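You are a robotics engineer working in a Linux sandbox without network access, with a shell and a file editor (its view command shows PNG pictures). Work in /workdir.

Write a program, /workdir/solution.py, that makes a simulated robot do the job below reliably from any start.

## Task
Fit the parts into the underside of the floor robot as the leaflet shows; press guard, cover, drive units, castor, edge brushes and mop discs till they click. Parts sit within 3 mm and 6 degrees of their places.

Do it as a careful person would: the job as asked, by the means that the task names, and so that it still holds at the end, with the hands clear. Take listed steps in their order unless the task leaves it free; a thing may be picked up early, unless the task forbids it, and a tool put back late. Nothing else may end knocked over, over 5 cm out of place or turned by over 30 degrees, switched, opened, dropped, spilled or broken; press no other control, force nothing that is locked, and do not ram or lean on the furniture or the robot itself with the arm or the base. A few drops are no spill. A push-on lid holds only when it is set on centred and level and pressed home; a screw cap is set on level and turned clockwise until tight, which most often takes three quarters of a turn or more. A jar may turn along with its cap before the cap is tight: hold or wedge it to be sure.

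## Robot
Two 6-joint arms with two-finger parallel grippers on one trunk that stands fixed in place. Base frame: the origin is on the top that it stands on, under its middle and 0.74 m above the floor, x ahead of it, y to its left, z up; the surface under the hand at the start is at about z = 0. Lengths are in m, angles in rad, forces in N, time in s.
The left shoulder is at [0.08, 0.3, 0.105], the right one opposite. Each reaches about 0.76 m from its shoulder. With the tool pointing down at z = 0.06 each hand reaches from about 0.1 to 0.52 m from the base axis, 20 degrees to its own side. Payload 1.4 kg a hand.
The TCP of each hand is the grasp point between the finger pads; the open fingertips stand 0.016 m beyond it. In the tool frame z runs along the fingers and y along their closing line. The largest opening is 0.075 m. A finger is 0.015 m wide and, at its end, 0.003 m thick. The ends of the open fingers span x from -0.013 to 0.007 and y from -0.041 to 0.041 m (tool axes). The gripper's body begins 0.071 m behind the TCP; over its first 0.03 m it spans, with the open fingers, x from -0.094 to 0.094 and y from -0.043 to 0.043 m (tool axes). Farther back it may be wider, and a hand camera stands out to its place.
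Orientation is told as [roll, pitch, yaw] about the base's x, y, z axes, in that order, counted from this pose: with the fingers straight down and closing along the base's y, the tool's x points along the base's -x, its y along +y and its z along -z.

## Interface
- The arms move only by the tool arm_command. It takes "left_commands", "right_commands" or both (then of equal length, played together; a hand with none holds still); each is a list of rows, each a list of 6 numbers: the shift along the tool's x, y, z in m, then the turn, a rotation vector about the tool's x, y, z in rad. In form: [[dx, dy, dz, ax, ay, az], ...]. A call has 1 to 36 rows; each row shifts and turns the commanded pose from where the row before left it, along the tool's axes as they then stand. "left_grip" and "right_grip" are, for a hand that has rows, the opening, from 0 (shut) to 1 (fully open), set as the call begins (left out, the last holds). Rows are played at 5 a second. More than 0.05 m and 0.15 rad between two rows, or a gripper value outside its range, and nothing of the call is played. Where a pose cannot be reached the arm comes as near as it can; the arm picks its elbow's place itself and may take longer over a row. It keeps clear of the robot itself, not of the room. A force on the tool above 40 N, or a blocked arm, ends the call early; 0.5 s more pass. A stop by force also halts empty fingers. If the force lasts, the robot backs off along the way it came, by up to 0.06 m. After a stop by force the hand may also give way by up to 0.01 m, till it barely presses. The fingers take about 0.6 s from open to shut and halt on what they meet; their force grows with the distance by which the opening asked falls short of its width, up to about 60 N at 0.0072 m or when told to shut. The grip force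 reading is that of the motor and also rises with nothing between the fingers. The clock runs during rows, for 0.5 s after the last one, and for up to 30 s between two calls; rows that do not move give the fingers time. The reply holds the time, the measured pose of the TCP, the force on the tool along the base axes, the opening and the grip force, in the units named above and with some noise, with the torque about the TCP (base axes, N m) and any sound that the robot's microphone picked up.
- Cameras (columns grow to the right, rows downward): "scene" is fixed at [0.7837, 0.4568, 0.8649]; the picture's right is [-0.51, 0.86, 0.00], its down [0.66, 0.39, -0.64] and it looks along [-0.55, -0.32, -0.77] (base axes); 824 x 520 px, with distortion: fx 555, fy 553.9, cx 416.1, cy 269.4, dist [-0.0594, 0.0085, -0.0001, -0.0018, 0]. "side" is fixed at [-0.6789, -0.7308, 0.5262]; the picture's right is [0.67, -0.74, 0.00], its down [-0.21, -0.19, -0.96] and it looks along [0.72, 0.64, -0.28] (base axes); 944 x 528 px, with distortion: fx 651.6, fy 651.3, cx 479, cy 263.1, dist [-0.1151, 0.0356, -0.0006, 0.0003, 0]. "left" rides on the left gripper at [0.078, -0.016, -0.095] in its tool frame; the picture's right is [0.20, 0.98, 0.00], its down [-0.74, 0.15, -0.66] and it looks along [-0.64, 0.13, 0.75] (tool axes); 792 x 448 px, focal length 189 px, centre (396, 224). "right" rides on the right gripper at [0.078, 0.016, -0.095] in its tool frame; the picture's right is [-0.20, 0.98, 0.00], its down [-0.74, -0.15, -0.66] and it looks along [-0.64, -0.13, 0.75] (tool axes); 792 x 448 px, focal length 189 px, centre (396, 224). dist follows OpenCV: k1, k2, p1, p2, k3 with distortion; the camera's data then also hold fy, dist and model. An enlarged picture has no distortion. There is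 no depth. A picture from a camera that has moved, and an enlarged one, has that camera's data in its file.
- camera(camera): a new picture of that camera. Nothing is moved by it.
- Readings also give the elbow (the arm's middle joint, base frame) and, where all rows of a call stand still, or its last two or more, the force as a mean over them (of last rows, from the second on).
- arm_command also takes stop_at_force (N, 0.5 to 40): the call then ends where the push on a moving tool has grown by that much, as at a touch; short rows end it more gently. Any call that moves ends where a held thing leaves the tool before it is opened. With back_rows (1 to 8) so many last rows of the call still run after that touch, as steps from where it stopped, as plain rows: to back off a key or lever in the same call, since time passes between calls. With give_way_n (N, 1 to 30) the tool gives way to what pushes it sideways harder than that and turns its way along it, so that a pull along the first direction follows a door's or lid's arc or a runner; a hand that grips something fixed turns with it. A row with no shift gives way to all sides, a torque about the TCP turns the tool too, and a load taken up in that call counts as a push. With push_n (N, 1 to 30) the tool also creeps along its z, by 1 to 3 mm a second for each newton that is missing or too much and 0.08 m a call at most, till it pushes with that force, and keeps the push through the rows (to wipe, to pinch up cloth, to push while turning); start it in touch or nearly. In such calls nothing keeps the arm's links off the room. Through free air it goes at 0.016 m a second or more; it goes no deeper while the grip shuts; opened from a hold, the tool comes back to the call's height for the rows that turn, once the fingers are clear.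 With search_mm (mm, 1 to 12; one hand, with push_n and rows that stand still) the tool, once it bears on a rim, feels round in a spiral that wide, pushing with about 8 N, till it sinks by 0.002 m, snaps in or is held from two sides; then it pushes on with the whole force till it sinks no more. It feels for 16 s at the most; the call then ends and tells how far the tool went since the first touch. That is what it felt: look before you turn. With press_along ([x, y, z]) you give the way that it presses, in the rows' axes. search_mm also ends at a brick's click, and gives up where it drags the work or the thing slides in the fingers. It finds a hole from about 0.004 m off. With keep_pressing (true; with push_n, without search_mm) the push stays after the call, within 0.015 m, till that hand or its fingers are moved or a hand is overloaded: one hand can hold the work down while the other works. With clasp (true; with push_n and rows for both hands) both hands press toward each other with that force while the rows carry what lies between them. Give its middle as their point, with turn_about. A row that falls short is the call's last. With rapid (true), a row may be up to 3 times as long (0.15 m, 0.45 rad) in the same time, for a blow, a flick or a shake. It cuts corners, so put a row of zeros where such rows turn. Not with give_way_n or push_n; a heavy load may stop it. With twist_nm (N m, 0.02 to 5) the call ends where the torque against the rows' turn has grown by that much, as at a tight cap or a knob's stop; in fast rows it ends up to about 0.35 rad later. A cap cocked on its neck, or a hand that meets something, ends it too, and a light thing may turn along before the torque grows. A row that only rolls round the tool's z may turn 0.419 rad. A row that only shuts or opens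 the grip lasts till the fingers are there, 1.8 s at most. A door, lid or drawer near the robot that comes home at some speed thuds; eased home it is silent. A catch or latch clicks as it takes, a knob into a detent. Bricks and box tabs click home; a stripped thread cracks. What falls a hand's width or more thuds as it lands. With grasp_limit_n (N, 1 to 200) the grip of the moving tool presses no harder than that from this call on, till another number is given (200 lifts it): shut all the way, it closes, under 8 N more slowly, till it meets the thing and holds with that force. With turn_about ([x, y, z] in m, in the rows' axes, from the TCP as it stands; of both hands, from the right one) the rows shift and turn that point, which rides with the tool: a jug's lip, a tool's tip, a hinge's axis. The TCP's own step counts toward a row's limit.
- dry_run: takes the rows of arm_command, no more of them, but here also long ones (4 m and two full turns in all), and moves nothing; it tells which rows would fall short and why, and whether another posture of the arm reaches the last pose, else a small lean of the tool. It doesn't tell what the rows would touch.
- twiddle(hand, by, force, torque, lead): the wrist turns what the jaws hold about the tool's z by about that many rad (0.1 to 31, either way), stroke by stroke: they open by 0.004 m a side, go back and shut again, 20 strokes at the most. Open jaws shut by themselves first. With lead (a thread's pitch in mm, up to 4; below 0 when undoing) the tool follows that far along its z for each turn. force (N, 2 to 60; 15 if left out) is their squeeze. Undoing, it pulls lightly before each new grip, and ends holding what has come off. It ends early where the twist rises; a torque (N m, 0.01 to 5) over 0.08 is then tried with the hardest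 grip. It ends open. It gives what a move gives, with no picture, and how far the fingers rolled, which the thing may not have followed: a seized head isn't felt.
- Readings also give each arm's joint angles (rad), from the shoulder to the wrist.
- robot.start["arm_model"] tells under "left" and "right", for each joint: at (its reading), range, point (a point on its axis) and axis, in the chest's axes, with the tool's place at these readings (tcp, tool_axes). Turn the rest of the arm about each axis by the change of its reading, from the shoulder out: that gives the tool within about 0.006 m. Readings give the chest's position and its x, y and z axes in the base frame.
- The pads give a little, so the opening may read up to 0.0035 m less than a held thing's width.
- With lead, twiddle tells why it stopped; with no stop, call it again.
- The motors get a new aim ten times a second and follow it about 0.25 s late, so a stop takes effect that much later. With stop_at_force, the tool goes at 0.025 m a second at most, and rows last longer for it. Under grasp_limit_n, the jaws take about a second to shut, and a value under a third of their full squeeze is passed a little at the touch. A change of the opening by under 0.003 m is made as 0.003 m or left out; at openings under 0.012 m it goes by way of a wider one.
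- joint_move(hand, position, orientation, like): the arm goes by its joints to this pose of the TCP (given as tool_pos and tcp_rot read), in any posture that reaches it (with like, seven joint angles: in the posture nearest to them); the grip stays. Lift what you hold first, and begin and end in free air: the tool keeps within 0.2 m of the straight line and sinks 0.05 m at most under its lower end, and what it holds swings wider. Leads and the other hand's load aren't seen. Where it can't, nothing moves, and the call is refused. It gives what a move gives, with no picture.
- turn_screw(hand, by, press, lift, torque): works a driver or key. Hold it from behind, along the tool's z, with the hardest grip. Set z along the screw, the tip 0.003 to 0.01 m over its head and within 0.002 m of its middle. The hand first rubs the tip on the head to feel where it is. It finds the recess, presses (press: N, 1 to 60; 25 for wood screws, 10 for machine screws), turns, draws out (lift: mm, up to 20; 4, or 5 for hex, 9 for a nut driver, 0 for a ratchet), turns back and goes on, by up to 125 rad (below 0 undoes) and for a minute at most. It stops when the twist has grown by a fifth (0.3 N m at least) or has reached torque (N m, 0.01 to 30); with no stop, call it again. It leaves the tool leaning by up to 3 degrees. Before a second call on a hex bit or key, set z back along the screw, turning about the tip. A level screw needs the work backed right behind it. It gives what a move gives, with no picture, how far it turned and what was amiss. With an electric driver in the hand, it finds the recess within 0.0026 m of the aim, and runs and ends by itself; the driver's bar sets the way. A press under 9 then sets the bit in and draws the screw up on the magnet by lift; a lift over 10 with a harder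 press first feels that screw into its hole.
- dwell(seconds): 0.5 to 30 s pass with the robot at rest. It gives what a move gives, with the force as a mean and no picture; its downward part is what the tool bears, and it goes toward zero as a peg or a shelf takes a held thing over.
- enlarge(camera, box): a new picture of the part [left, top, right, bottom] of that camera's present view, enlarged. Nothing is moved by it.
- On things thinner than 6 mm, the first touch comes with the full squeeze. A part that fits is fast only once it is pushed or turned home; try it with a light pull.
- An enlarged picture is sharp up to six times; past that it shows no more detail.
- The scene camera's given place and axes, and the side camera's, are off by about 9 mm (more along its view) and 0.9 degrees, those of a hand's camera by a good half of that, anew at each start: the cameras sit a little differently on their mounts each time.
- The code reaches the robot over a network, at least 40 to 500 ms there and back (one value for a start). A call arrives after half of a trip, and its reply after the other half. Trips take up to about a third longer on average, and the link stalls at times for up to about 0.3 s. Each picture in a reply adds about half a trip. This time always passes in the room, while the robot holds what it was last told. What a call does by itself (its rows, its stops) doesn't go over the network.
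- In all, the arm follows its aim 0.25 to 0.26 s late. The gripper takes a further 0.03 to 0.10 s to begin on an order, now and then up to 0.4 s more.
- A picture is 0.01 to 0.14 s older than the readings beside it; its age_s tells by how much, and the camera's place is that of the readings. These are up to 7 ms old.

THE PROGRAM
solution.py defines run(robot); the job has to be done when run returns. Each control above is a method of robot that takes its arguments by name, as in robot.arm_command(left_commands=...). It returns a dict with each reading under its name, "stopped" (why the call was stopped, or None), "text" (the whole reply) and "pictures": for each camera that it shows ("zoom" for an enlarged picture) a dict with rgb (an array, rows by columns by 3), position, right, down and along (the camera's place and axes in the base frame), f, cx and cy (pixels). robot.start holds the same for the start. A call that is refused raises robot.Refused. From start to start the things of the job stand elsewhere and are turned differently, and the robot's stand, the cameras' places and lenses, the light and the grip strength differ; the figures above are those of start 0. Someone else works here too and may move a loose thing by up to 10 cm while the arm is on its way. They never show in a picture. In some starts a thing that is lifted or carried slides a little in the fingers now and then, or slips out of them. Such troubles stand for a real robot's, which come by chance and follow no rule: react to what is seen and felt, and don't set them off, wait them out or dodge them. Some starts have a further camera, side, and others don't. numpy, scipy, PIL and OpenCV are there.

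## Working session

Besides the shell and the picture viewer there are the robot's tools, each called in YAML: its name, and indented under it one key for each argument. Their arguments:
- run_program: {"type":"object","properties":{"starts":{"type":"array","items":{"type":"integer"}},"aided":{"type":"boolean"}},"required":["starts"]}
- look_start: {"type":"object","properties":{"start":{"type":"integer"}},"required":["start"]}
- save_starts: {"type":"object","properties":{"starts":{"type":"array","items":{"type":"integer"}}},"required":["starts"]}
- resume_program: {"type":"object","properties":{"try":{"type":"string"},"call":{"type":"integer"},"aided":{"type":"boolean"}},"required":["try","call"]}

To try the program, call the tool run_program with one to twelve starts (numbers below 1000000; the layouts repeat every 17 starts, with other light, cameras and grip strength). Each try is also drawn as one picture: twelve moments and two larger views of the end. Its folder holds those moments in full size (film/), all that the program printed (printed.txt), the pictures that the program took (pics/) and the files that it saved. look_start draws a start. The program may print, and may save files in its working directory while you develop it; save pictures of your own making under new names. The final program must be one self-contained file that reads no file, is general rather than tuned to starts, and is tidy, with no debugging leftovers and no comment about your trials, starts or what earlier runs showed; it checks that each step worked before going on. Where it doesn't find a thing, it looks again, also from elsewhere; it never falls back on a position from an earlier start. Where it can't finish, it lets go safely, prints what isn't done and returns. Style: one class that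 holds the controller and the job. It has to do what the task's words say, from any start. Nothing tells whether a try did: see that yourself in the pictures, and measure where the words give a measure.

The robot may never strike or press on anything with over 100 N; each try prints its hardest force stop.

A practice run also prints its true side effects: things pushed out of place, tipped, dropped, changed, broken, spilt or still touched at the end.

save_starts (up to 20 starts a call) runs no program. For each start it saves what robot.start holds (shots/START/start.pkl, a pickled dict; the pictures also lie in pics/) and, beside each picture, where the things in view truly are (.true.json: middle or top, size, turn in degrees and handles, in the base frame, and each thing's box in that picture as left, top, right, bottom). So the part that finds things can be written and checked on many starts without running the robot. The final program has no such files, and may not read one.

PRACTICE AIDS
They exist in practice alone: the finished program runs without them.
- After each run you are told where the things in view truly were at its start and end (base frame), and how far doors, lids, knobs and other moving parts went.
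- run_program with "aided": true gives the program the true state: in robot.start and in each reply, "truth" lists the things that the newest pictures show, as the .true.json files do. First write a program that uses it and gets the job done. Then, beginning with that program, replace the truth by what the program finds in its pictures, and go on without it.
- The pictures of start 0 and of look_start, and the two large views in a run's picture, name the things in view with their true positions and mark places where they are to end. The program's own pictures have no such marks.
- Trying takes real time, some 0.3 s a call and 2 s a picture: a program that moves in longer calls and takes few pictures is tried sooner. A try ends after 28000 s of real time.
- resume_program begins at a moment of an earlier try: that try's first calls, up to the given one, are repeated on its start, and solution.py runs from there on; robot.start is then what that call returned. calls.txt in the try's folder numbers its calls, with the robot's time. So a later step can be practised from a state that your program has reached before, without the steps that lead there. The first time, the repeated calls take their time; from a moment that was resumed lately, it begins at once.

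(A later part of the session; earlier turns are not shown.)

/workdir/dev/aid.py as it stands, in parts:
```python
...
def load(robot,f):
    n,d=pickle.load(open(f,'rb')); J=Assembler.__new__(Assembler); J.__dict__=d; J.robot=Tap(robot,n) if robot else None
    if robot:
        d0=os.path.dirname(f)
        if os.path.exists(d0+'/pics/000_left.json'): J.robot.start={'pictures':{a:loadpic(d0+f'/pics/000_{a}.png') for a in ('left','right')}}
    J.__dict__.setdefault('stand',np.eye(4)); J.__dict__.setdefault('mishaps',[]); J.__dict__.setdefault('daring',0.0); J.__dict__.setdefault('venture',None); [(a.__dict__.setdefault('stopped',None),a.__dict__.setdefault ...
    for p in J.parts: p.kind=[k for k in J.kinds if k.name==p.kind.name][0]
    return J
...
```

```bash
cd /workdir; sed -n 1,75p dev/src/e_arm.py; python - <<'E'
import pickle,numpy as np
d=pickle.load(open('tmp/dry2.pkl','rb')); print(type(d),len(d),d[:3] if isinstance(d,list) else d)
E
```

```text
# ---------------------------------------------------------------- arms

JOINT_LIMITS = np.array([[-2.583, -1.535, 0.035, -1.535, 0.035, -2.059],
                         [3.019, 2.059, 3.054, 1.535, 3.106, 2.059]])
WRIST = np.array([-0.044, 0.0, -0.1663])
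FULL_OPENING = 75 * MM
UPPER_ARM, FOREARM, KINK = 0.264, np.hypot(0.245, 0.06), np.arctan2(0.06, 0.245)
ERROR_SIGMAS = np.r_[0.04, 0.02, 0.02, 0.04, 0.04, 0.04,    # joint zeros
                     0.03, 0.03, 0.012,                     # place of the shoulder
                     [0.004] * 3, [0.007] * 3,              # camera mount
                     [0.008] * 3]                           # sag of the three pitch joints


def within_limits(margin):
    return JOINT_LIMITS + [[margin], [-margin]]


def links(side, q):
    """Poses of the six links and of the tool, for one or many sets of joint angles."""
    offsets = [(0.06, 0.3 * side, 0), (0.02, 0, 0.105), (0, 0, UPPER_ARM), (-0.06, 0, 0.245), (0, 0, 0.074), (0, 0, 0)]
    axes = [-side * Z_AXIS, Y_AXIS, Y_AXIS, Y_AXIS, -side * X_AXIS, Y_AXIS]
    frames, frame = [], np.eye(4)
    for angle, offset, axis in zip(np.moveaxis(q, -1, 0), offsets, axes):
        frame = frame @ shift(*offset) @ spin(angle, axis)
        frames.append(frame)
    return frames + [frame @ spin(side * np.pi / 2, X_AXIS) @ shift(*-WRIST)]


def joint_angles(side, tools):
    """Elbow-up joint angles for tool poses, and how far they are from any limit (rad)."""
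    x, y, z = np.moveaxis(carry(tools, WRIST) - [0.06, 0.3 * side, 0.105], -1, 0)
    heading = np.arctan2(y, x)
    local = spin(-heading)[..., :3, :3] @ tools[..., :3, :3]
    yaw = np.arccos(np.clip(-side * local[..., 1, 2], -1, 1))
    pitch = np.arctan2(local[..., 0, 2], local[..., 2, 2]) % (2 * np.pi)
    normal = np.stack([np.cos(pitch), 0 * pitch, -np.sin(pitch)], -1)
    roll = np.arctan2(side * np.sum(normal * local[..., 1], -1), np.sum(normal * local[..., 0], -1))
    out, up = np.hypot(x, y) - 0.02 - 0.074 * np.sin(pitch), z - 0.074 * np.cos(pitch)
    stretch = (out ** 2 + up ** 2 - UPPER_ARM ** 2 - FOREARM ** 2) / (2 * UPPER_ARM * FOREARM)
    bend = np.arccos(np.clip(stretch, -1, 1))
    shoulder = np.arctan2(out, up) - np.arctan2(FOREARM * np.sin(bend), UPPER_ARM + FOREARM * np.cos(bend))
    q = np.stack([-side * heading, shoulder, bend + KINK, pitch - shoulder - bend - KINK, yaw, roll], -1)
    slack = np.minimum(q - JOINT_LIMITS[0], JOINT_LIMITS[1] - q).min(-1)
    return q, np.minimum(slack, np.minimum((bend - 0.35) / 3, np.sin(yaw) - 0.3))


def bending(q, errors):
    """How far the true joint angles are from the read ones."""
    fore = q[..., 1] + q[..., 2] - KINK
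    levers = np.stack([np.sin(q[..., 1]), np.sin(fore), np.sin(fore + KINK + q[..., 3])], -1)
    torques = np.cumsum(levers[..., ::-1] * [0.3, 0.5, 0.7], -1)[..., ::-1]
    return errors[:6] + np.insert(torques * errors[15:], [0, 3, 3], 0.0, axis=-1)


def true_links(arm, q, errors=None):
    errors = arm.errors if errors is None else errors
    return [shift(*errors[6:9]) @ frame for frame in links(arm.side, q + bending(q, errors))]


def true_tool(arm, q):
    return true_links(arm, q)[-1]


def mount(arm, errors=None):
    """The camera's pose in the tool's axes."""
    errors = arm.errors if errors is None else errors
    return nudge(arm.given_mount, errors[9:15])


def true_camera(arm, q, errors=None):
    return true_links(arm, q, errors)[-1] @ mount(arm, errors)


<class 'tuple'> 3 ([(array([[-0.02614848,  0.48554603,  0.06498172],
       [-0.02454808,  0.48278775,  0.06218442],
       [-0.02294769,  0.48002947,  0.05938712],
       [-0.02556265,  0.48439371,  0.06986047],
       [-0.02361722,  0.48104077,  0.0664601 ],
       [-0.0216718 ,  0.47768783,  0.06305972],
       [-0.02539605,  0.48391638,  0.07743955],
       [-0.02268333,  0.47924101,  0.07269804],
       [-0.01997061,  0.47456564,  0.06795653],
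       [-0.02520168,  0.48335949,  0.0862818 ],
       [-0.02159379,  0.47714128,  0.07997564],
       [-0.0179859 ,  0.47092308,  0.07366947],
       [-0.0249771 ,  0.48271882,  0.09638296],
       [-0.02189061,  0.47739927,  0.09098815],
       [-0.01880413,  0.47207971,  0.08559335],
       [-0.01571765,  0.46676015,  0.08019854],
       [-0.02521626,  0.48047476,  0.10826336],
       [-0.02158155,  0.47421033,  0.10191031],
       [-0.01794683,  0.46794589,  0.09555725],
       [-0.01431212,  0.46168145,  0.0892042 ],
       [-0.02557544,  0.47759439,  0.12242536],
       [-0.02132233,  0.47026415,  0.11499143],
       [-0.01706922,  0.46293391,  0.1075575 ],
       [-0.01281611,  0.45560368,  0.10012356],
       [-0.028949  ,  0.47932606,  0.14411184],
       [-0.02298959,  0.46905502,  0.1336955 ],
       [-0.01703018,  0.45878398,  0.12327916],
       [-0.01107078,  0.44851293,  0.11286282],
       [-0.03206661,  0.48504667,  0.16448231],
       [-0.02388656,  0.47094836,  0.15018455],
       [-0.01570652,  0.45685004,  0.1358868 ],
       [-0.00752647,  0.44275173,  0.12158905],
       [ 0.00153926,  0.50354453,  0.06307502],
       [ 0.00313965,  0.50078625,  0.06027772],
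       [ 0.00474005,  0.49802797,  0.05748042],
       [ 0.0028246 ,  0.50284693,  0.0679056 ],
       [ 0.00477003,  0.49949399,  0.06450523],
       [ 0.00671545,  0.49614104,  0.06110486],
       [ 0.00392389,  0.50297589,  0.07542045],
       [ 0.00663661,  0.49830052,  0.07067894],
       [ 0.00934933,  0.49362515,  0.06593743],
       [ 0.0052064 ,  0.50312635,  0.08418777],
       [ 0.00881429,  0.49690814,  0.07788161],
       [ 0.01242218,  0.49068994,  0.07157544],
       [ 0.00667457,  0.50329408,  0.09420329],
       [ 0.00976105,  0.49797452,  0.08880849],
       [ 0.01284754,  0.49265497,  0.08341368],
       [ 0.01593402,  0.48733541,  0.07801887],
       [ 0.009961  ,  0.50334184,  0.1058409 ],
       [ 0.01359571,  0.4970774 ,  0.09948785],
       [ 0.01723043,  0.49081297,  0.0931348 ],
       [ 0.02086514,  0.48454853,  0.08678174],
       [ 0.01409534,  0.50338249,  0.11969346],
       [ 0.01834845,  0.49605226,  0.11225953],
       [ 0.02260156,  0.48872202,  0.1048256 ],
       [ 0.02685467,  0.48139178,  0.09739167],
       [ 0.01596423,  0.50852204,  0.14101893],
       [ 0.02192364,  0.49825099,  0.13060259],
       [ 0.02788305,  0.48797995,  0.12018625],
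       [ 0.03384246,  0.47770891,  0.10976991],
       [ 0.01397001,  0.5149729 ,  0.16131203],
       [ 0.02215005,  0.50087459,  0.14701428],
       [ 0.0303301 ,  0.48677628,  0.13271653],
       [ 0.03851014,  0.47267796,  0.11841878],
       [ 0.02241654,  0.49284892,  0.18789092],
       [-0.01273869,  0.46999616,  0.19031186],
       [ 0.03298029,  0.47464229,  0.16942674],
       [-0.00217494,  0.45178953,  0.17184768],
       [ 0.04354404,  0.45643567,  0.15096256],
       [ 0.00838881,  0.43358291,  0.1533835 ],
       [ 0.02594307,  0.52207437,  0.18535392],
       [-0.00753811,  0.50030984,  0.18765957],
       [-0.04101928,  0.47854531,  0.18996523],
       [ 0.05914342,  0.46485355,  0.12732363],
       [ 0.02566224,  0.44308902,  0.12962929],
       [-0.00781893,  0.42132448,  0.13193495],
       [ 0.02927275,  0.44465822,  0.1968714 ],
       [ 0.0443317 ,  0.42450987,  0.22535424],
       [ 0.05232465,  0.40523382,  0.15946383],
       [ 0.05928379,  0.39155914,  0.13143575],
       [ 0.08241528,  0.38200004,  0.09237487],
       [ 0.07466102,  0.1827538 ,  0.2354301 ],
       [ 0.08133761,  0.12936021,  0.28622919],
       [ 0.07469955,  0.1824457 ,  0.33458069],
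       [ 0.06627956,  0.24978154,  0.31740546],
       [ 0.05785956,  0.31711737,  0.30023022],
       [ 0.050041  ,  0.37964351,  0.28428179],
       [ 0.04051343,  0.45583678,  0.24993342],
       [ 0.0380527 ,  0.47551551,  0.26515486]]), array([-1.69519541, -0.81416718,  2.63285503,  0.66828504,  1.90438582,
        0.31605057]), 0.03), (array([[ 0.06551198,  0.41524658,  0.03613913],
       [ 0.06955036,  0.41635629,  0.03546512],
       [ 0.07358874,  0.417466  ,  0.03479112],
       [ 0.06411874,  0.41465184,  0.04095353],
       [ 0.06902776,  0.41600079,  0.04013421],
       [ 0.07393678,  0.41734975,  0.03931489],
       [ 0.06071048,  0.41343275,  0.04763153],
       [ 0.06755566,  0.41531375,  0.04648906],
       [ 0.07440084,  0.41719474,  0.04534659],
       [ 0.05673418,  0.41201049,  0.05542252],
       [ 0.06583821,  0.41451219,  0.05390305],
       [ 0.07494225,  0.4170139 ,  0.05238358],
       [ 0.05219602,  0.41038674,  0.06432548],
       [ 0.05998434,  0.4125269 ,  0.06302561],
       [ 0.06777267,  0.41466706,  0.06172573],
       [ 0.07556099,  0.41680722,  0.06042585],
       [ 0.04801852,  0.4075482 ,  0.07531312],
       [ 0.05719023,  0.41006851,  0.07378235],
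       [ 0.06636195,  0.41258881,  0.07225158],
       [ 0.07553367,  0.41510912,  0.07072082],
       [ 0.04319766,  0.40403213,  0.08848067],
       [ 0.05392981,  0.40698123,  0.08668946],
       [ 0.06466196,  0.40993033,  0.08489826],
       [ 0.07539412,  0.41287942,  0.08310706],
       [ 0.030118  ,  0.39788139,  0.10508711],
       [ 0.04515577,  0.40201363,  0.1025773 ],
       [ 0.06019354,  0.40614587,  0.10006749],
       [ 0.0752313 ,  0.41027812,  0.09755767],
       [ 0.01439662,  0.39340629,  0.11887886],
       [ 0.03503787,  0.39907832,  0.11543382],
       [ 0.05567912,  0.40475034,  0.11198878],
       [ 0.07632036,  0.41042237,  0.10854374],
       [ 0.05651705,  0.44704111,  0.03459281],
       [ 0.06055543,  0.44815082,  0.03391881],
       [ 0.06459381,  0.44926053,  0.0332448 ],
       [ 0.05489656,  0.44724964,  0.03936814],
       [ 0.05980558,  0.4485986 ,  0.03854883],
       [ 0.0647146 ,  0.44994755,  0.03772951],
       [ 0.0511853 ,  0.44710159,  0.04599405],
       [ 0.05803048,  0.44898258,  0.04485159],
       [ 0.06487566,  0.45086357,  0.04370912],
       [ 0.04685549,  0.44692886,  0.05372428],
       [ 0.05595952,  0.44943056,  0.05220481],
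       [ 0.06506356,  0.45193227,  0.05068534],
       [ 0.04191332,  0.44673315,  0.06255779],
       [ 0.04970165,  0.44887331,  0.06125791],
       [ 0.05748997,  0.45101347,  0.05995803],
       [ 0.0652783 ,  0.45315364,  0.05865815],
       [ 0.03659046,  0.44794314,  0.07334852],
       [ 0.04576218,  0.45046345,  0.07181775],
       [ 0.0549339 ,  0.45298375,  0.07028699],
       [ 0.06410562,  0.45550406,  0.06875622],
       [ 0.03030979,  0.4495871 ,  0.08626512],
       [ 0.04104194,  0.4525362 ,  0.08447391],
       [ 0.0517741 ,  0.4554853 ,  0.08268271],
       [ 0.06250625,  0.45843439,  0.0808915 ],
       [ 0.01552702,  0.4494564 ,  0.10257878],
       [ 0.03056478,  0.45358864,  0.10006896],
       [ 0.04560255,  0.45772088,  0.09755915],
       [ 0.06064032,  0.46185312,  0.09504933],
       [-0.00055932,  0.4462713 ,  0.11630779],
       [ 0.02008193,  0.45194333,  0.11286275],
       [ 0.04072318,  0.45761536,  0.10941771],
       [ 0.06136442,  0.46328738,  0.10597267],
       [ 0.00616876,  0.44310536,  0.15112103],
       [ 0.01758966,  0.40273571,  0.15308439],
       [ 0.03282496,  0.45043024,  0.14667209],
       [ 0.04424586,  0.41006059,  0.14863545],
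       [ 0.05948116,  0.45775512,  0.14222315],
       [ 0.07090206,  0.41738547,  0.14418651],
       [-0.01647785,  0.45577881,  0.13699607],
       [-0.00560081,  0.41733153,  0.13886594],
       [ 0.00527624,  0.37888425,  0.14073581],
       [ 0.06729878,  0.47879987,  0.12301368],
       [ 0.07817583,  0.44035258,  0.12488356],
       [ 0.08905287,  0.4019053 ,  0.12675343],
       [ 0.04345269,  0.43331526,  0.18217038],
       [ 0.04879146,  0.43664823,  0.21964556],
       [ 0.0999021 ,  0.44892525,  0.17476821],
       [ 0.12691689,  0.45580853,  0.15915341],
       [ 0.15908801,  0.4809115 ,  0.13708411],
       [ 0.06573531,  0.22980094,  0.27209841],
       [ 0.06860335,  0.19469664,  0.33717885],
       [ 0.0636581 ,  0.2552256 ,  0.37606058],
       [ 0.05843802,  0.31911831,  0.34794523],
       [ 0.05321795,  0.38301102,  0.31982988],
       [ 0.04837074,  0.44233996,  0.29372277],
       [ 0.04558606,  0.47642392,  0.21686883],
       [ 0.04355634,  0.50126728,  0.21494846]]), array([-1.65231588, -0.49605864,  2.48017048,  1.23437125,  1.71850221,
        1.76692806]), 0.03), (array([[-1.75386047e-03,  4.18517094e-01,  1.61523684e-02],
       [-4.72140057e-03,  4.15502334e-01,  1.58374260e-02],
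       [-7.68894068e-03,  4.12487574e-01,  1.55224835e-02],
       [-1.08324755e-03,  4.20540626e-01,  2.07271720e-02],
       [-4.69056252e-03,  4.16875911e-01,  2.03443309e-02],
       [-8.29787749e-03,  4.13211196e-01,  1.99614897e-02],
       [ 9.50349989e-04,  4.24396248e-01,  2.69478387e-02],
       [-4.07972162e-03,  4.19286137e-01,  2.64140016e-02],
       [-9.10979324e-03,  4.14176026e-01,  2.58801646e-02],
       [ 3.32288044e-03,  4.28894473e-01,  3.42052832e-02],
       [-3.36707392e-03,  4.22098067e-01,  3.34952842e-02],
       [-1.00570283e-02,  4.15301661e-01,  3.27852852e-02],
       [ 6.02980118e-03,  4.34030687e-01,  4.24990234e-02],
       [ 3.06673249e-04,  4.28216491e-01,  4.18916328e-02],
       [-5.41645468e-03,  4.22402296e-01,  4.12842423e-02],
       [-1.11395826e-02,  4.16588101e-01,  4.06768517e-02],
       [ 7.72382067e-03,  4.40401361e-01,  5.26371531e-02],
       [ 9.84128320e-04,  4.33554426e-01,  5.19218754e-02],
       [-5.75556403e-03,  4.26707491e-01,  5.12065978e-02],
       [-1.24952564e-02,  4.19860555e-01,  5.04913202e-02],
       [ 9.53665961e-03,  4.48044943e-01,  6.47729317e-02],
       [ 1.65030785e-03,  4.40033102e-01,  6.39359602e-02],
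       [-6.23604391e-03,  4.32021262e-01,  6.30989886e-02],
       [-1.41223957e-02,  4.24009421e-01,  6.22620170e-02],
       [ 1.71300691e-02,  4.62528059e-01,  7.95127612e-02],
       [ 6.07980447e-03,  4.51301961e-01,  7.83400064e-02],
       [-4.97046019e-03,  4.40075862e-01,  7.71672515e-02],
       [-1.60207249e-02,  4.28849764e-01,  7.59944966e-02],
       [ 2.79951834e-02,  4.76351080e-01,  9.16895420e-02],
       [ 1.28272893e-02,  4.60941832e-01,  9.00797867e-02],
       [-2.34060475e-03,  4.45532585e-01,  8.84700314e-02],
       [-1.75084988e-02,  4.30123337e-01,  8.68602761e-02],
       [ 2.14565270e-02,  3.95266976e-01,  2.00126581e-02],
       [ 1.84889869e-02,  3.92252216e-01,  1.96977156e-02],
       [ 1.55214468e-02,  3.89237456e-01,  1.93827732e-02],
       [ 2.27135393e-02,  3.96703106e-01,  2.46849901e-02],
       [ 1.91062243e-02,  3.93038391e-01,  2.43021489e-02],
       [ 1.54989094e-02,  3.89373676e-01,  2.39193077e-02],
       [ 2.55290026e-02,  3.99775523e-01,  3.10356946e-02],
       [ 2.04989310e-02,  3.94665412e-01,  3.05018575e-02],
       [ 1.54688594e-02,  3.89555301e-01,  2.99680204e-02],
       [ 2.88137098e-02,  4.03360010e-01,  3.84448499e-02],
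       [ 2.21237555e-02,  3.96563604e-01,  3.77348509e-02],
       [ 1.54338011e-02,  3.89767198e-01,  3.70248519e-02],
       [ 3.25631183e-02,  4.07451952e-01,  4.69119738e-02],
       [ 2.68399903e-02,  4.01637756e-01,  4.63045833e-02],
       [ 2.11168624e-02,  3.95823561e-01,  4.56971927e-02],
< truncated lines 301-246665 >
..., 0.10062738],
       [0.07681116, 0.40413089, 0.0945441 ],
       [0.09745827, 0.40779148, 0.10005755],
       [0.11810539, 0.41145206, 0.105571  ],
       [0.1387525 , 0.41511264, 0.11108445],
       [0.0634586 , 0.42815138, 0.12877825],
       [0.05597284, 0.46947458, 0.1293754 ],
       [0.09012238, 0.43287867, 0.13589835],
       [0.08263662, 0.47420187, 0.13649549],
       [0.11678615, 0.43760596, 0.14301845],
       [0.10930039, 0.47892916, 0.14361559],
       [0.05557323, 0.40769803, 0.10896711],
       [0.04844394, 0.44705346, 0.10953582],
       [0.04131465, 0.48640889, 0.11010452],
       [0.13937367, 0.42255523, 0.13134456],
       [0.13224437, 0.46191066, 0.13191327],
       [0.12511508, 0.50126609, 0.13248198],
       [0.07770681, 0.45148011, 0.17004275],
       [0.06829074, 0.44924336, 0.20678965],
       [0.13339561, 0.46132347, 0.18697986],
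       [0.16468964, 0.4670359 , 0.18397128],
       [0.20352022, 0.48967826, 0.18059869],
       [0.05629517, 0.23271313, 0.2737104 ],
       [0.05442399, 0.19872897, 0.33941866],
       [0.05788706, 0.26162499, 0.37451991],
       [0.06131045, 0.32380021, 0.342543  ],
       [0.06473383, 0.38597543, 0.3105661 ],
       [0.06791269, 0.44370956, 0.28087325],
       [0.07040935, 0.48905375, 0.21006597],
       [0.07177994, 0.51394628, 0.21193236]]), array([-1.5157916 , -0.47792874,  2.52313425,  1.02166225,  1.32412196,
        1.8124385 ]), 0.07), (array([[0.14240572, 0.49949476, 0.03931425],
       [0.14643722, 0.50022544, 0.04041306],
       [0.15046872, 0.50095613, 0.04151187],
       [0.1390601 , 0.4992398 , 0.04308454],
       [0.14396075, 0.50012802, 0.04442024],
       [0.1488614 , 0.50101623, 0.04575594],
       [0.1330513 , 0.49861929, 0.04768968],
       [0.13988481, 0.49985783, 0.04955219],
       [0.14671832, 0.50109637, 0.05141471],
       [0.12604103, 0.49789536, 0.05306234],
       [0.13512955, 0.49954261, 0.05553947],
       [0.14421806, 0.50118986, 0.0580166 ],
       [0.11803546, 0.49706914, 0.05920421],
       [0.12581052, 0.49847833, 0.06132334],
       [0.13358557, 0.49988752, 0.06344248],
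       [0.14136062, 0.5012967 , 0.06556161],
       [0.10898677, 0.49740651, 0.06721945],
       [0.11814286, 0.499066  , 0.069715  ],
       [0.12729895, 0.5007255 , 0.07221054],
       [0.13645503, 0.50238499, 0.07470609],
       [0.09824891, 0.49799274, 0.07688085],
       [0.10896277, 0.49993457, 0.07980097],
       [0.11967663, 0.5018764 , 0.0827211 ],
       [0.13039049, 0.50381824, 0.08564122],
       [0.07827878, 0.49732774, 0.08612394],
       [0.09329092, 0.50004861, 0.09021558],
       [0.10830305, 0.50276948, 0.09430723],
       [0.12331519, 0.50549035, 0.09839887],
       [0.0579649 , 0.49414893, 0.0920097 ],
       [0.07857097, 0.49788368, 0.09762601],
       [0.09917704, 0.50161842, 0.10324231],
       [0.11978311, 0.50535316, 0.10885861],
       [0.15573494, 0.42765094, 0.0381846 ],
       [0.15976644, 0.42838163, 0.03928341],
       [0.16379793, 0.42911232, 0.04038221],
       [0.15254175, 0.42657439, 0.04194196],
       [0.1574424 , 0.42746261, 0.04327767],
       [0.16234305, 0.42835083, 0.04461337],
       [0.14673619, 0.42485842, 0.04652988],
       [0.1535697 , 0.42609696, 0.04839239],
       [0.16040321, 0.4273355 , 0.05025491],
       [0.13996303, 0.42285646, 0.05188244],
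       [0.14905155, 0.42450371, 0.05435957],
       [0.15814007, 0.42615096, 0.0568367 ],
       [0.13222846, 0.42056963, 0.05800134],
       [0.14000351, 0.42197882, 0.06012048],
       [0.14777856, 0.423388  , 0.06223962],
       [0.15555361, 0.42479719, 0.06435875],
       [0.12394802, 0.41676614, 0.06595148],
       [0.13310411, 0.41842563, 0.06844703],
       [0.14226019, 0.42008513, 0.07094257],
       [0.15141628, 0.42174462, 0.07343812],
       [0.11418933, 0.41207465, 0.07552989],
       [0.12490319, 0.41401648, 0.07845001],
       [0.13561705, 0.41595832, 0.08137014],
       [0.14633091, 0.41790015, 0.08429026],
       [0.09536158, 0.40525231, 0.08467616],
       [0.11037371, 0.40797319, 0.08876781],
       [0.12538585, 0.41069406, 0.09285945],
       [0.14039799, 0.41341493, 0.0969511 ],
       [0.07529249, 0.40075408, 0.09054118],
       [0.09589856, 0.40448883, 0.09615749],
       [0.11650463, 0.40822357, 0.10177379],
       [0.1371107 , 0.41195831, 0.10739009],
       [0.06168243, 0.42464634, 0.12476367],
       [0.05402181, 0.4659367 , 0.12541291],
       [0.08829321, 0.42946941, 0.13201659],
       [0.08063259, 0.47075976, 0.13266583],
       [0.11490398, 0.43429247, 0.13926951],
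       [0.10724336, 0.47558283, 0.13991875],
       [0.05397369, 0.40420234, 0.10487352],
       [0.04667786, 0.44352648, 0.10549184],
       [0.03938204, 0.48285063, 0.10611017],
       [0.13760755, 0.41936054, 0.12766841],
       [0.13031172, 0.45868469, 0.12828674],
       [0.12301589, 0.49800884, 0.12890506],
       [0.07564313, 0.44794677, 0.16614227],
       [0.06606737, 0.44559314, 0.20284058],
       [0.13121184, 0.45798578, 0.1833567 ],
       [0.16249531, 0.46383467, 0.1805045 ],
       [0.20124627, 0.48664541, 0.17735855],
       [0.05713399, 0.23036815, 0.27249794],
       [0.05569741, 0.19546549, 0.33773398],
       [0.05830114, 0.25872486, 0.3722517 ],
       [0.06084968, 0.32064371, 0.33970081],
       [0.06339823, 0.38256256, 0.30714992],
       [0.06576474, 0.44005864, 0.27692409],
       [0.06763218, 0.48542935, 0.2061144 ],
       [0.06865743, 0.51033859, 0.20797947]]), array([-1.52966005, -0.49162253,  2.54606789,  1.01247535,  1.31890801,
        1.8027989 ]), 0.07), (array([[0.14080697, 0.49649693, 0.03579807],
       [0.1448303 , 0.49724198, 0.03691697],
       [0.14885364, 0.49798703, 0.03803587],
       [0.13744522, 0.49621962, 0.0395524 ],
       [0.14233595, 0.49712529, 0.04091252],
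       [0.14722668, 0.49803097, 0.04227264],
       [0.13141805, 0.49556379, 0.04412854],
       [0.13823773, 0.49682667, 0.04602511],
       [0.1450574 , 0.49808956, 0.04792168],
       [0.12438635, 0.49479866, 0.04946738],
       [0.13345646, 0.49647828, 0.0519898 ],
       [0.14252658, 0.49815791, 0.05451222],
       [0.11635628, 0.49392537, 0.05557062],
       [0.12411559, 0.49536225, 0.05772851],
       [0.1318749 , 0.49679914, 0.05988639],
       [0.13963421, 0.49823602, 0.06204427],
       [0.10726966, 0.49420713, 0.06354501],
       [0.11640721, 0.49589924, 0.06608618],
       [0.12554476, 0.49759135, 0.06862736],
       [0.1346823 , 0.49928346, 0.07116853],
       [0.09648532, 0.49472704, 0.07315832],
       [0.10717749, 0.49670703, 0.07613183],
       [0.11786966, 0.49868703, 0.07910535],
       [0.12856183, 0.50066703, 0.08207887],
       [0.07647605, 0.49395815, 0.08230822],
       [0.09145779, 0.49673249, 0.08647468],
       [0.10643953, 0.49950684, 0.09064114],
       [0.12142127, 0.50228119, 0.0948076 ],
       [0.05614891, 0.49068153, 0.08809371],
       [0.07671326, 0.49448967, 0.09381271],
       [0.09727761, 0.49829782, 0.09953171],
       [0.11784195, 0.50210596, 0.1052507 ],
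       [0.15444152, 0.42471204, 0.03457087],
       [0.15846485, 0.42545709, 0.03568977],
       [0.16248819, 0.42620214, 0.03680867],
       [0.15123569, 0.42361381, 0.03831116],
       [0.15612642, 0.42451948, 0.03967129],
       [0.16101715, 0.42542516, 0.04103141],
       [0.14541641, 0.42186342, 0.0428686 ],
       [0.15223609, 0.4231263 , 0.04476516],
       [0.15905577, 0.42438918, 0.04666173],
       [0.13862726, 0.41982131, 0.0481856 ],
       [0.14769737, 0.42150093, 0.05070802],
       [0.15676749, 0.42318055, 0.05323045],
       [0.13087438, 0.4174886 , 0.0542639 ],
       [0.13863369, 0.41892548, 0.05642178],
       [0.146393  , 0.42036236, 0.05857966],
       [0.15415231, 0.42179925, 0.06073755],
       [0.12257362, 0.4136329 , 0.06216755],
       [0.13171117, 0.415325  , 0.06470872],
       [0.14084872, 0.41701711, 0.0672499 ],
       [0.14998627, 0.41870922, 0.06979107],
       [0.11279089, 0.40887942, 0.07169071],
       [0.12348306, 0.41085941, 0.07466422],
       [0.13417523, 0.41283941, 0.07763774],
       [0.1448674 , 0.4148194 , 0.08061126],
       [0.09395016, 0.40195824, 0.08073544],
       [0.1089319 , 0.40473259, 0.08490189],
       [0.12391364, 0.40750693, 0.08906835],
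       [0.13889538, 0.41028128, 0.09323481],
       [0.07387342, 0.39736327, 0.08649839],
       [0.09443777, 0.40117142, 0.09221739],
       [0.11500212, 0.40497956, 0.09793638],
       [0.13556646, 0.40878771, 0.10365538],
       [0.06000707, 0.42112225, 0.12071078],
       [0.05217097, 0.46237874, 0.12141608],
       [0.08656396, 0.4260401 , 0.12809632],
       [0.07872786, 0.46729659, 0.12880162],
       [0.11312085, 0.43095795, 0.13548185],
       [0.10528475, 0.47221445, 0.13618716],
       [0.05247501, 0.40069063, 0.10074037],
       [0.04501206, 0.43998253, 0.10141209],
       [0.0375491 , 0.47927442, 0.1020838 ],
       [0.13593953, 0.41614674, 0.12395206],
       [0.12847657, 0.45543864, 0.12462378],
       [0.12101362, 0.49473054, 0.12529549],
       [0.07368065, 0.44438845, 0.16220435],
       [0.06394693, 0.44191314, 0.19885306],
       [0.12912751, 0.45462079, 0.17969562],
       [0.16039898, 0.46060646, 0.17699986],
       [0.19906822, 0.4835856 , 0.17408208],
       [0.05803761, 0.22805075, 0.27125406],
       [0.05706094, 0.19224183, 0.33600565],
       [0.05879575, 0.25584733, 0.36993691],
       [0.06047709, 0.31749228, 0.33681481],
       [0.06215844, 0.37913723, 0.30369271],
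       [0.06371968, 0.43637896, 0.27293647],
       [0.06495763, 0.48176746, 0.20212438],
       [0.06563735, 0.50668863, 0.20398813]]), array([-1.5435285 , -0.50531632,  2.56900152,  1.00328845,  1.31369407,
        1.7931593 ]), 0.07), (array([[0.13930105, 0.49349246, 0.03225179],
       [0.14331609, 0.49425171, 0.03339074],
       [0.14733114, 0.49501097, 0.0345297 ],
       [0.13592345, 0.4931923 , 0.0359901 ],
       [0.1408041 , 0.49411524, 0.0373746 ],
       [0.14568475, 0.49503819, 0.0387591 ],
       [0.12987833, 0.49250055, 0.04053719],
       [0.13668395, 0.49378751, 0.04246775],
       [0.14348958, 0.49507448, 0.04439831],
       [0.12282569, 0.49169352, 0.04584213],
       [0.13187711, 0.49340517, 0.04840976],
       [0.14092854, 0.49511681, 0.05097739],
       [0.11477168, 0.49077235, 0.05190666],
       [0.12251499, 0.49223664, 0.05410322],
       [0.13025831, 0.49370092, 0.05629978],
       [0.13800163, 0.4951652 , 0.05849634],
       [0.10564778, 0.49099743, 0.05984018],
       [0.11476649, 0.49272181, 0.0624269 ],
       [0.12388521, 0.49444618, 0.06501362],
       [0.13300393, 0.49617056, 0.06760034],
       [0.09481774, 0.49144972, 0.06940541],
       [0.10548788, 0.49346747, 0.07243222],
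       [0.11615801, 0.49548522, 0.07545904],
       [0.12682814, 0.49750297, 0.07848585],
       [0.07477046, 0.4905757 , 0.0784622 ],
       [0.08972132, 0.49340295, 0.08270334],
       [0.10467219, 0.4962302 , 0.08694447],
       [0.11962306, 0.49905745, 0.09118561],
       [0.05443114, 0.48720053, 0.08414736],
       [0.0749531 , 0.4910813 , 0.08996886],
       [0.09547507, 0.49496206, 0.09579035],
       [0.11599704, 0.49884282, 0.10161185],
       [0.15324203, 0.42176831, 0.03092015],
       [0.15725708, 0.42252756, 0.03205911],
       [0.16127212, 0.42328682, 0.03319806],
       [0.15002386, 0.42064792, 0.03464324],
       [0.15490451, 0.42157087, 0.03602774],
       [0.15978516, 0.42249381, 0.03741224],
       [0.14419131, 0.41886254, 0.03917002],
       [0.15099693, 0.42014951, 0.04110058],
       [0.15780255, 0.42143647, 0.04303114],
       [0.13738667, 0.4167796 , 0.04445127],
       [0.14643809, 0.41849125, 0.0470189 ],
       [0.15548951, 0.4202029 , 0.04958654],
       [0.12961608, 0.41440026, 0.05048873],
       [0.1373594 , 0.41586454, 0.05268529],
       [0.14510272, 0.41732883, 0.05488185],
       [0.15284603, 0.41879311, 0.05707841],
       [0.1212957 , 0.41049138, 0.0583455 ],
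       [0.13041441, 0.41221575, 0.06093222],
       [0.13953313, 0.41394013, 0.06351894],
       [0.14865185, 0.4156645 , 0.06610566],
       [0.11148978, 0.40567474, 0.06781291],
       [0.12215991, 0.40769249, 0.07083972],
       [0.13283004, 0.40971024, 0.07386653],
       [0.14350018, 0.41172799, 0.07689334],
       [0.0926373 , 0.39865365, 0.07675557],
       [0.10758816, 0.4014809 , 0.08099671],
       [0.12253903, 0.40430815, 0.08523784],
       [0.1374899 , 0.4071354 , 0.08947898],
       [0.07255401, 0.39396125, 0.08241627],
       [0.09307597, 0.39784201, 0.08823777],
       [0.11359794, 0.40172277, 0.09405927],
       [0.13411991, 0.40560353, 0.09988076],
       [0.05843264, 0.41758187, 0.11662015],
       [0.05042042, 0.45880345, 0.11738547],
       [0.0849348 , 0.4225935 , 0.12413806],
       [0.07692259, 0.46381508, 0.12490338],
       [0.11143696, 0.42760514, 0.13165596],
       [0.10342475, 0.46882672, 0.13242129],
       [0.05107727, 0.3971657 , 0.09656825],
       [0.04344658, 0.43642435, 0.09729713],
       [0.0358159 , 0.475683  , 0.09802601],
       [0.13436977, 0.41291655, 0.12019596],
       [0.12673909, 0.4521752 , 0.12092484],
       [0.11910841, 0.49143385, 0.12165372],
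       [0.07181963, 0.44080793, 0.15822951],
       [0.06192979, 0.43820616, 0.19482762],
       [0.12714295, 0.45123122, 0.17599703],
       [0.15840098, 0.45735397, 0.17345774],
       [0.19698636, 0.48050147, 0.1707696 ],
       [0.05900521, 0.2257627 , 0.26997902],
       [0.05851339, 0.18906045, 0.334234  ],
       [0.05937012, 0.25299467, 0.3675759 ],
       [0.06019227, 0.31434836, 0.33388542],
       [0.06101442, 0.37570206, 0.30019494],
       [0.06177785, 0.43267334, 0.26891092],
       [0.06238618, 0.47807089, 0.19809643],
       [0.06272023, 0.50299919, 0.19995885]]), array([-1.55739695, -0.51901012,  2.59193515,  0.99410154,  1.30848013,
        1.7835197 ]), 0.07)], array([0.00153929, 0.00153929, 0.00153929, 0.00195714, 0.00195714,
       0.00195714, 0.00251429, 0.00251429, 0.00251429, 0.00316429,
       0.00316429, 0.00316429, 0.00390714, 0.00390714, 0.00390714,
       0.00390714, 0.00601316, 0.00601316, 0.00601316, 0.00601316,
       0.00869737, 0.00869737, 0.00869737, 0.00869737, 0.01182895,
       0.01182895, 0.01182895, 0.01182895, 0.0125    , 0.0125    ,
       0.0125    , 0.0125    , 0.00153929, 0.00153929, 0.00153929,
       0.00195714, 0.00195714, 0.00195714, 0.00251429, 0.00251429,
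       0.00251429, 0.00316429, 0.00316429, 0.00316429, 0.00390714,
       0.00390714, 0.00390714, 0.00390714, 0.00601316, 0.00601316,
       0.00601316, 0.00601316, 0.00869737, 0.00869737, 0.00869737,
       0.00869737, 0.01182895, 0.01182895, 0.01182895, 0.01182895,
       0.0125    , 0.0125    , 0.0125    , 0.0125    , 0.022     ,
       0.022     , 0.022     , 0.022     , 0.022     , 0.022     ,
       0.006     , 0.006     , 0.006     , 0.006     , 0.006     ,
       0.006     , 0.035     , 0.038     , 0.014     , 0.014     ,
       0.019     , 0.042     , 0.042     , 0.038     , 0.038     ,
       0.038     , 0.038     , 0.045     , 0.038     ]))
```

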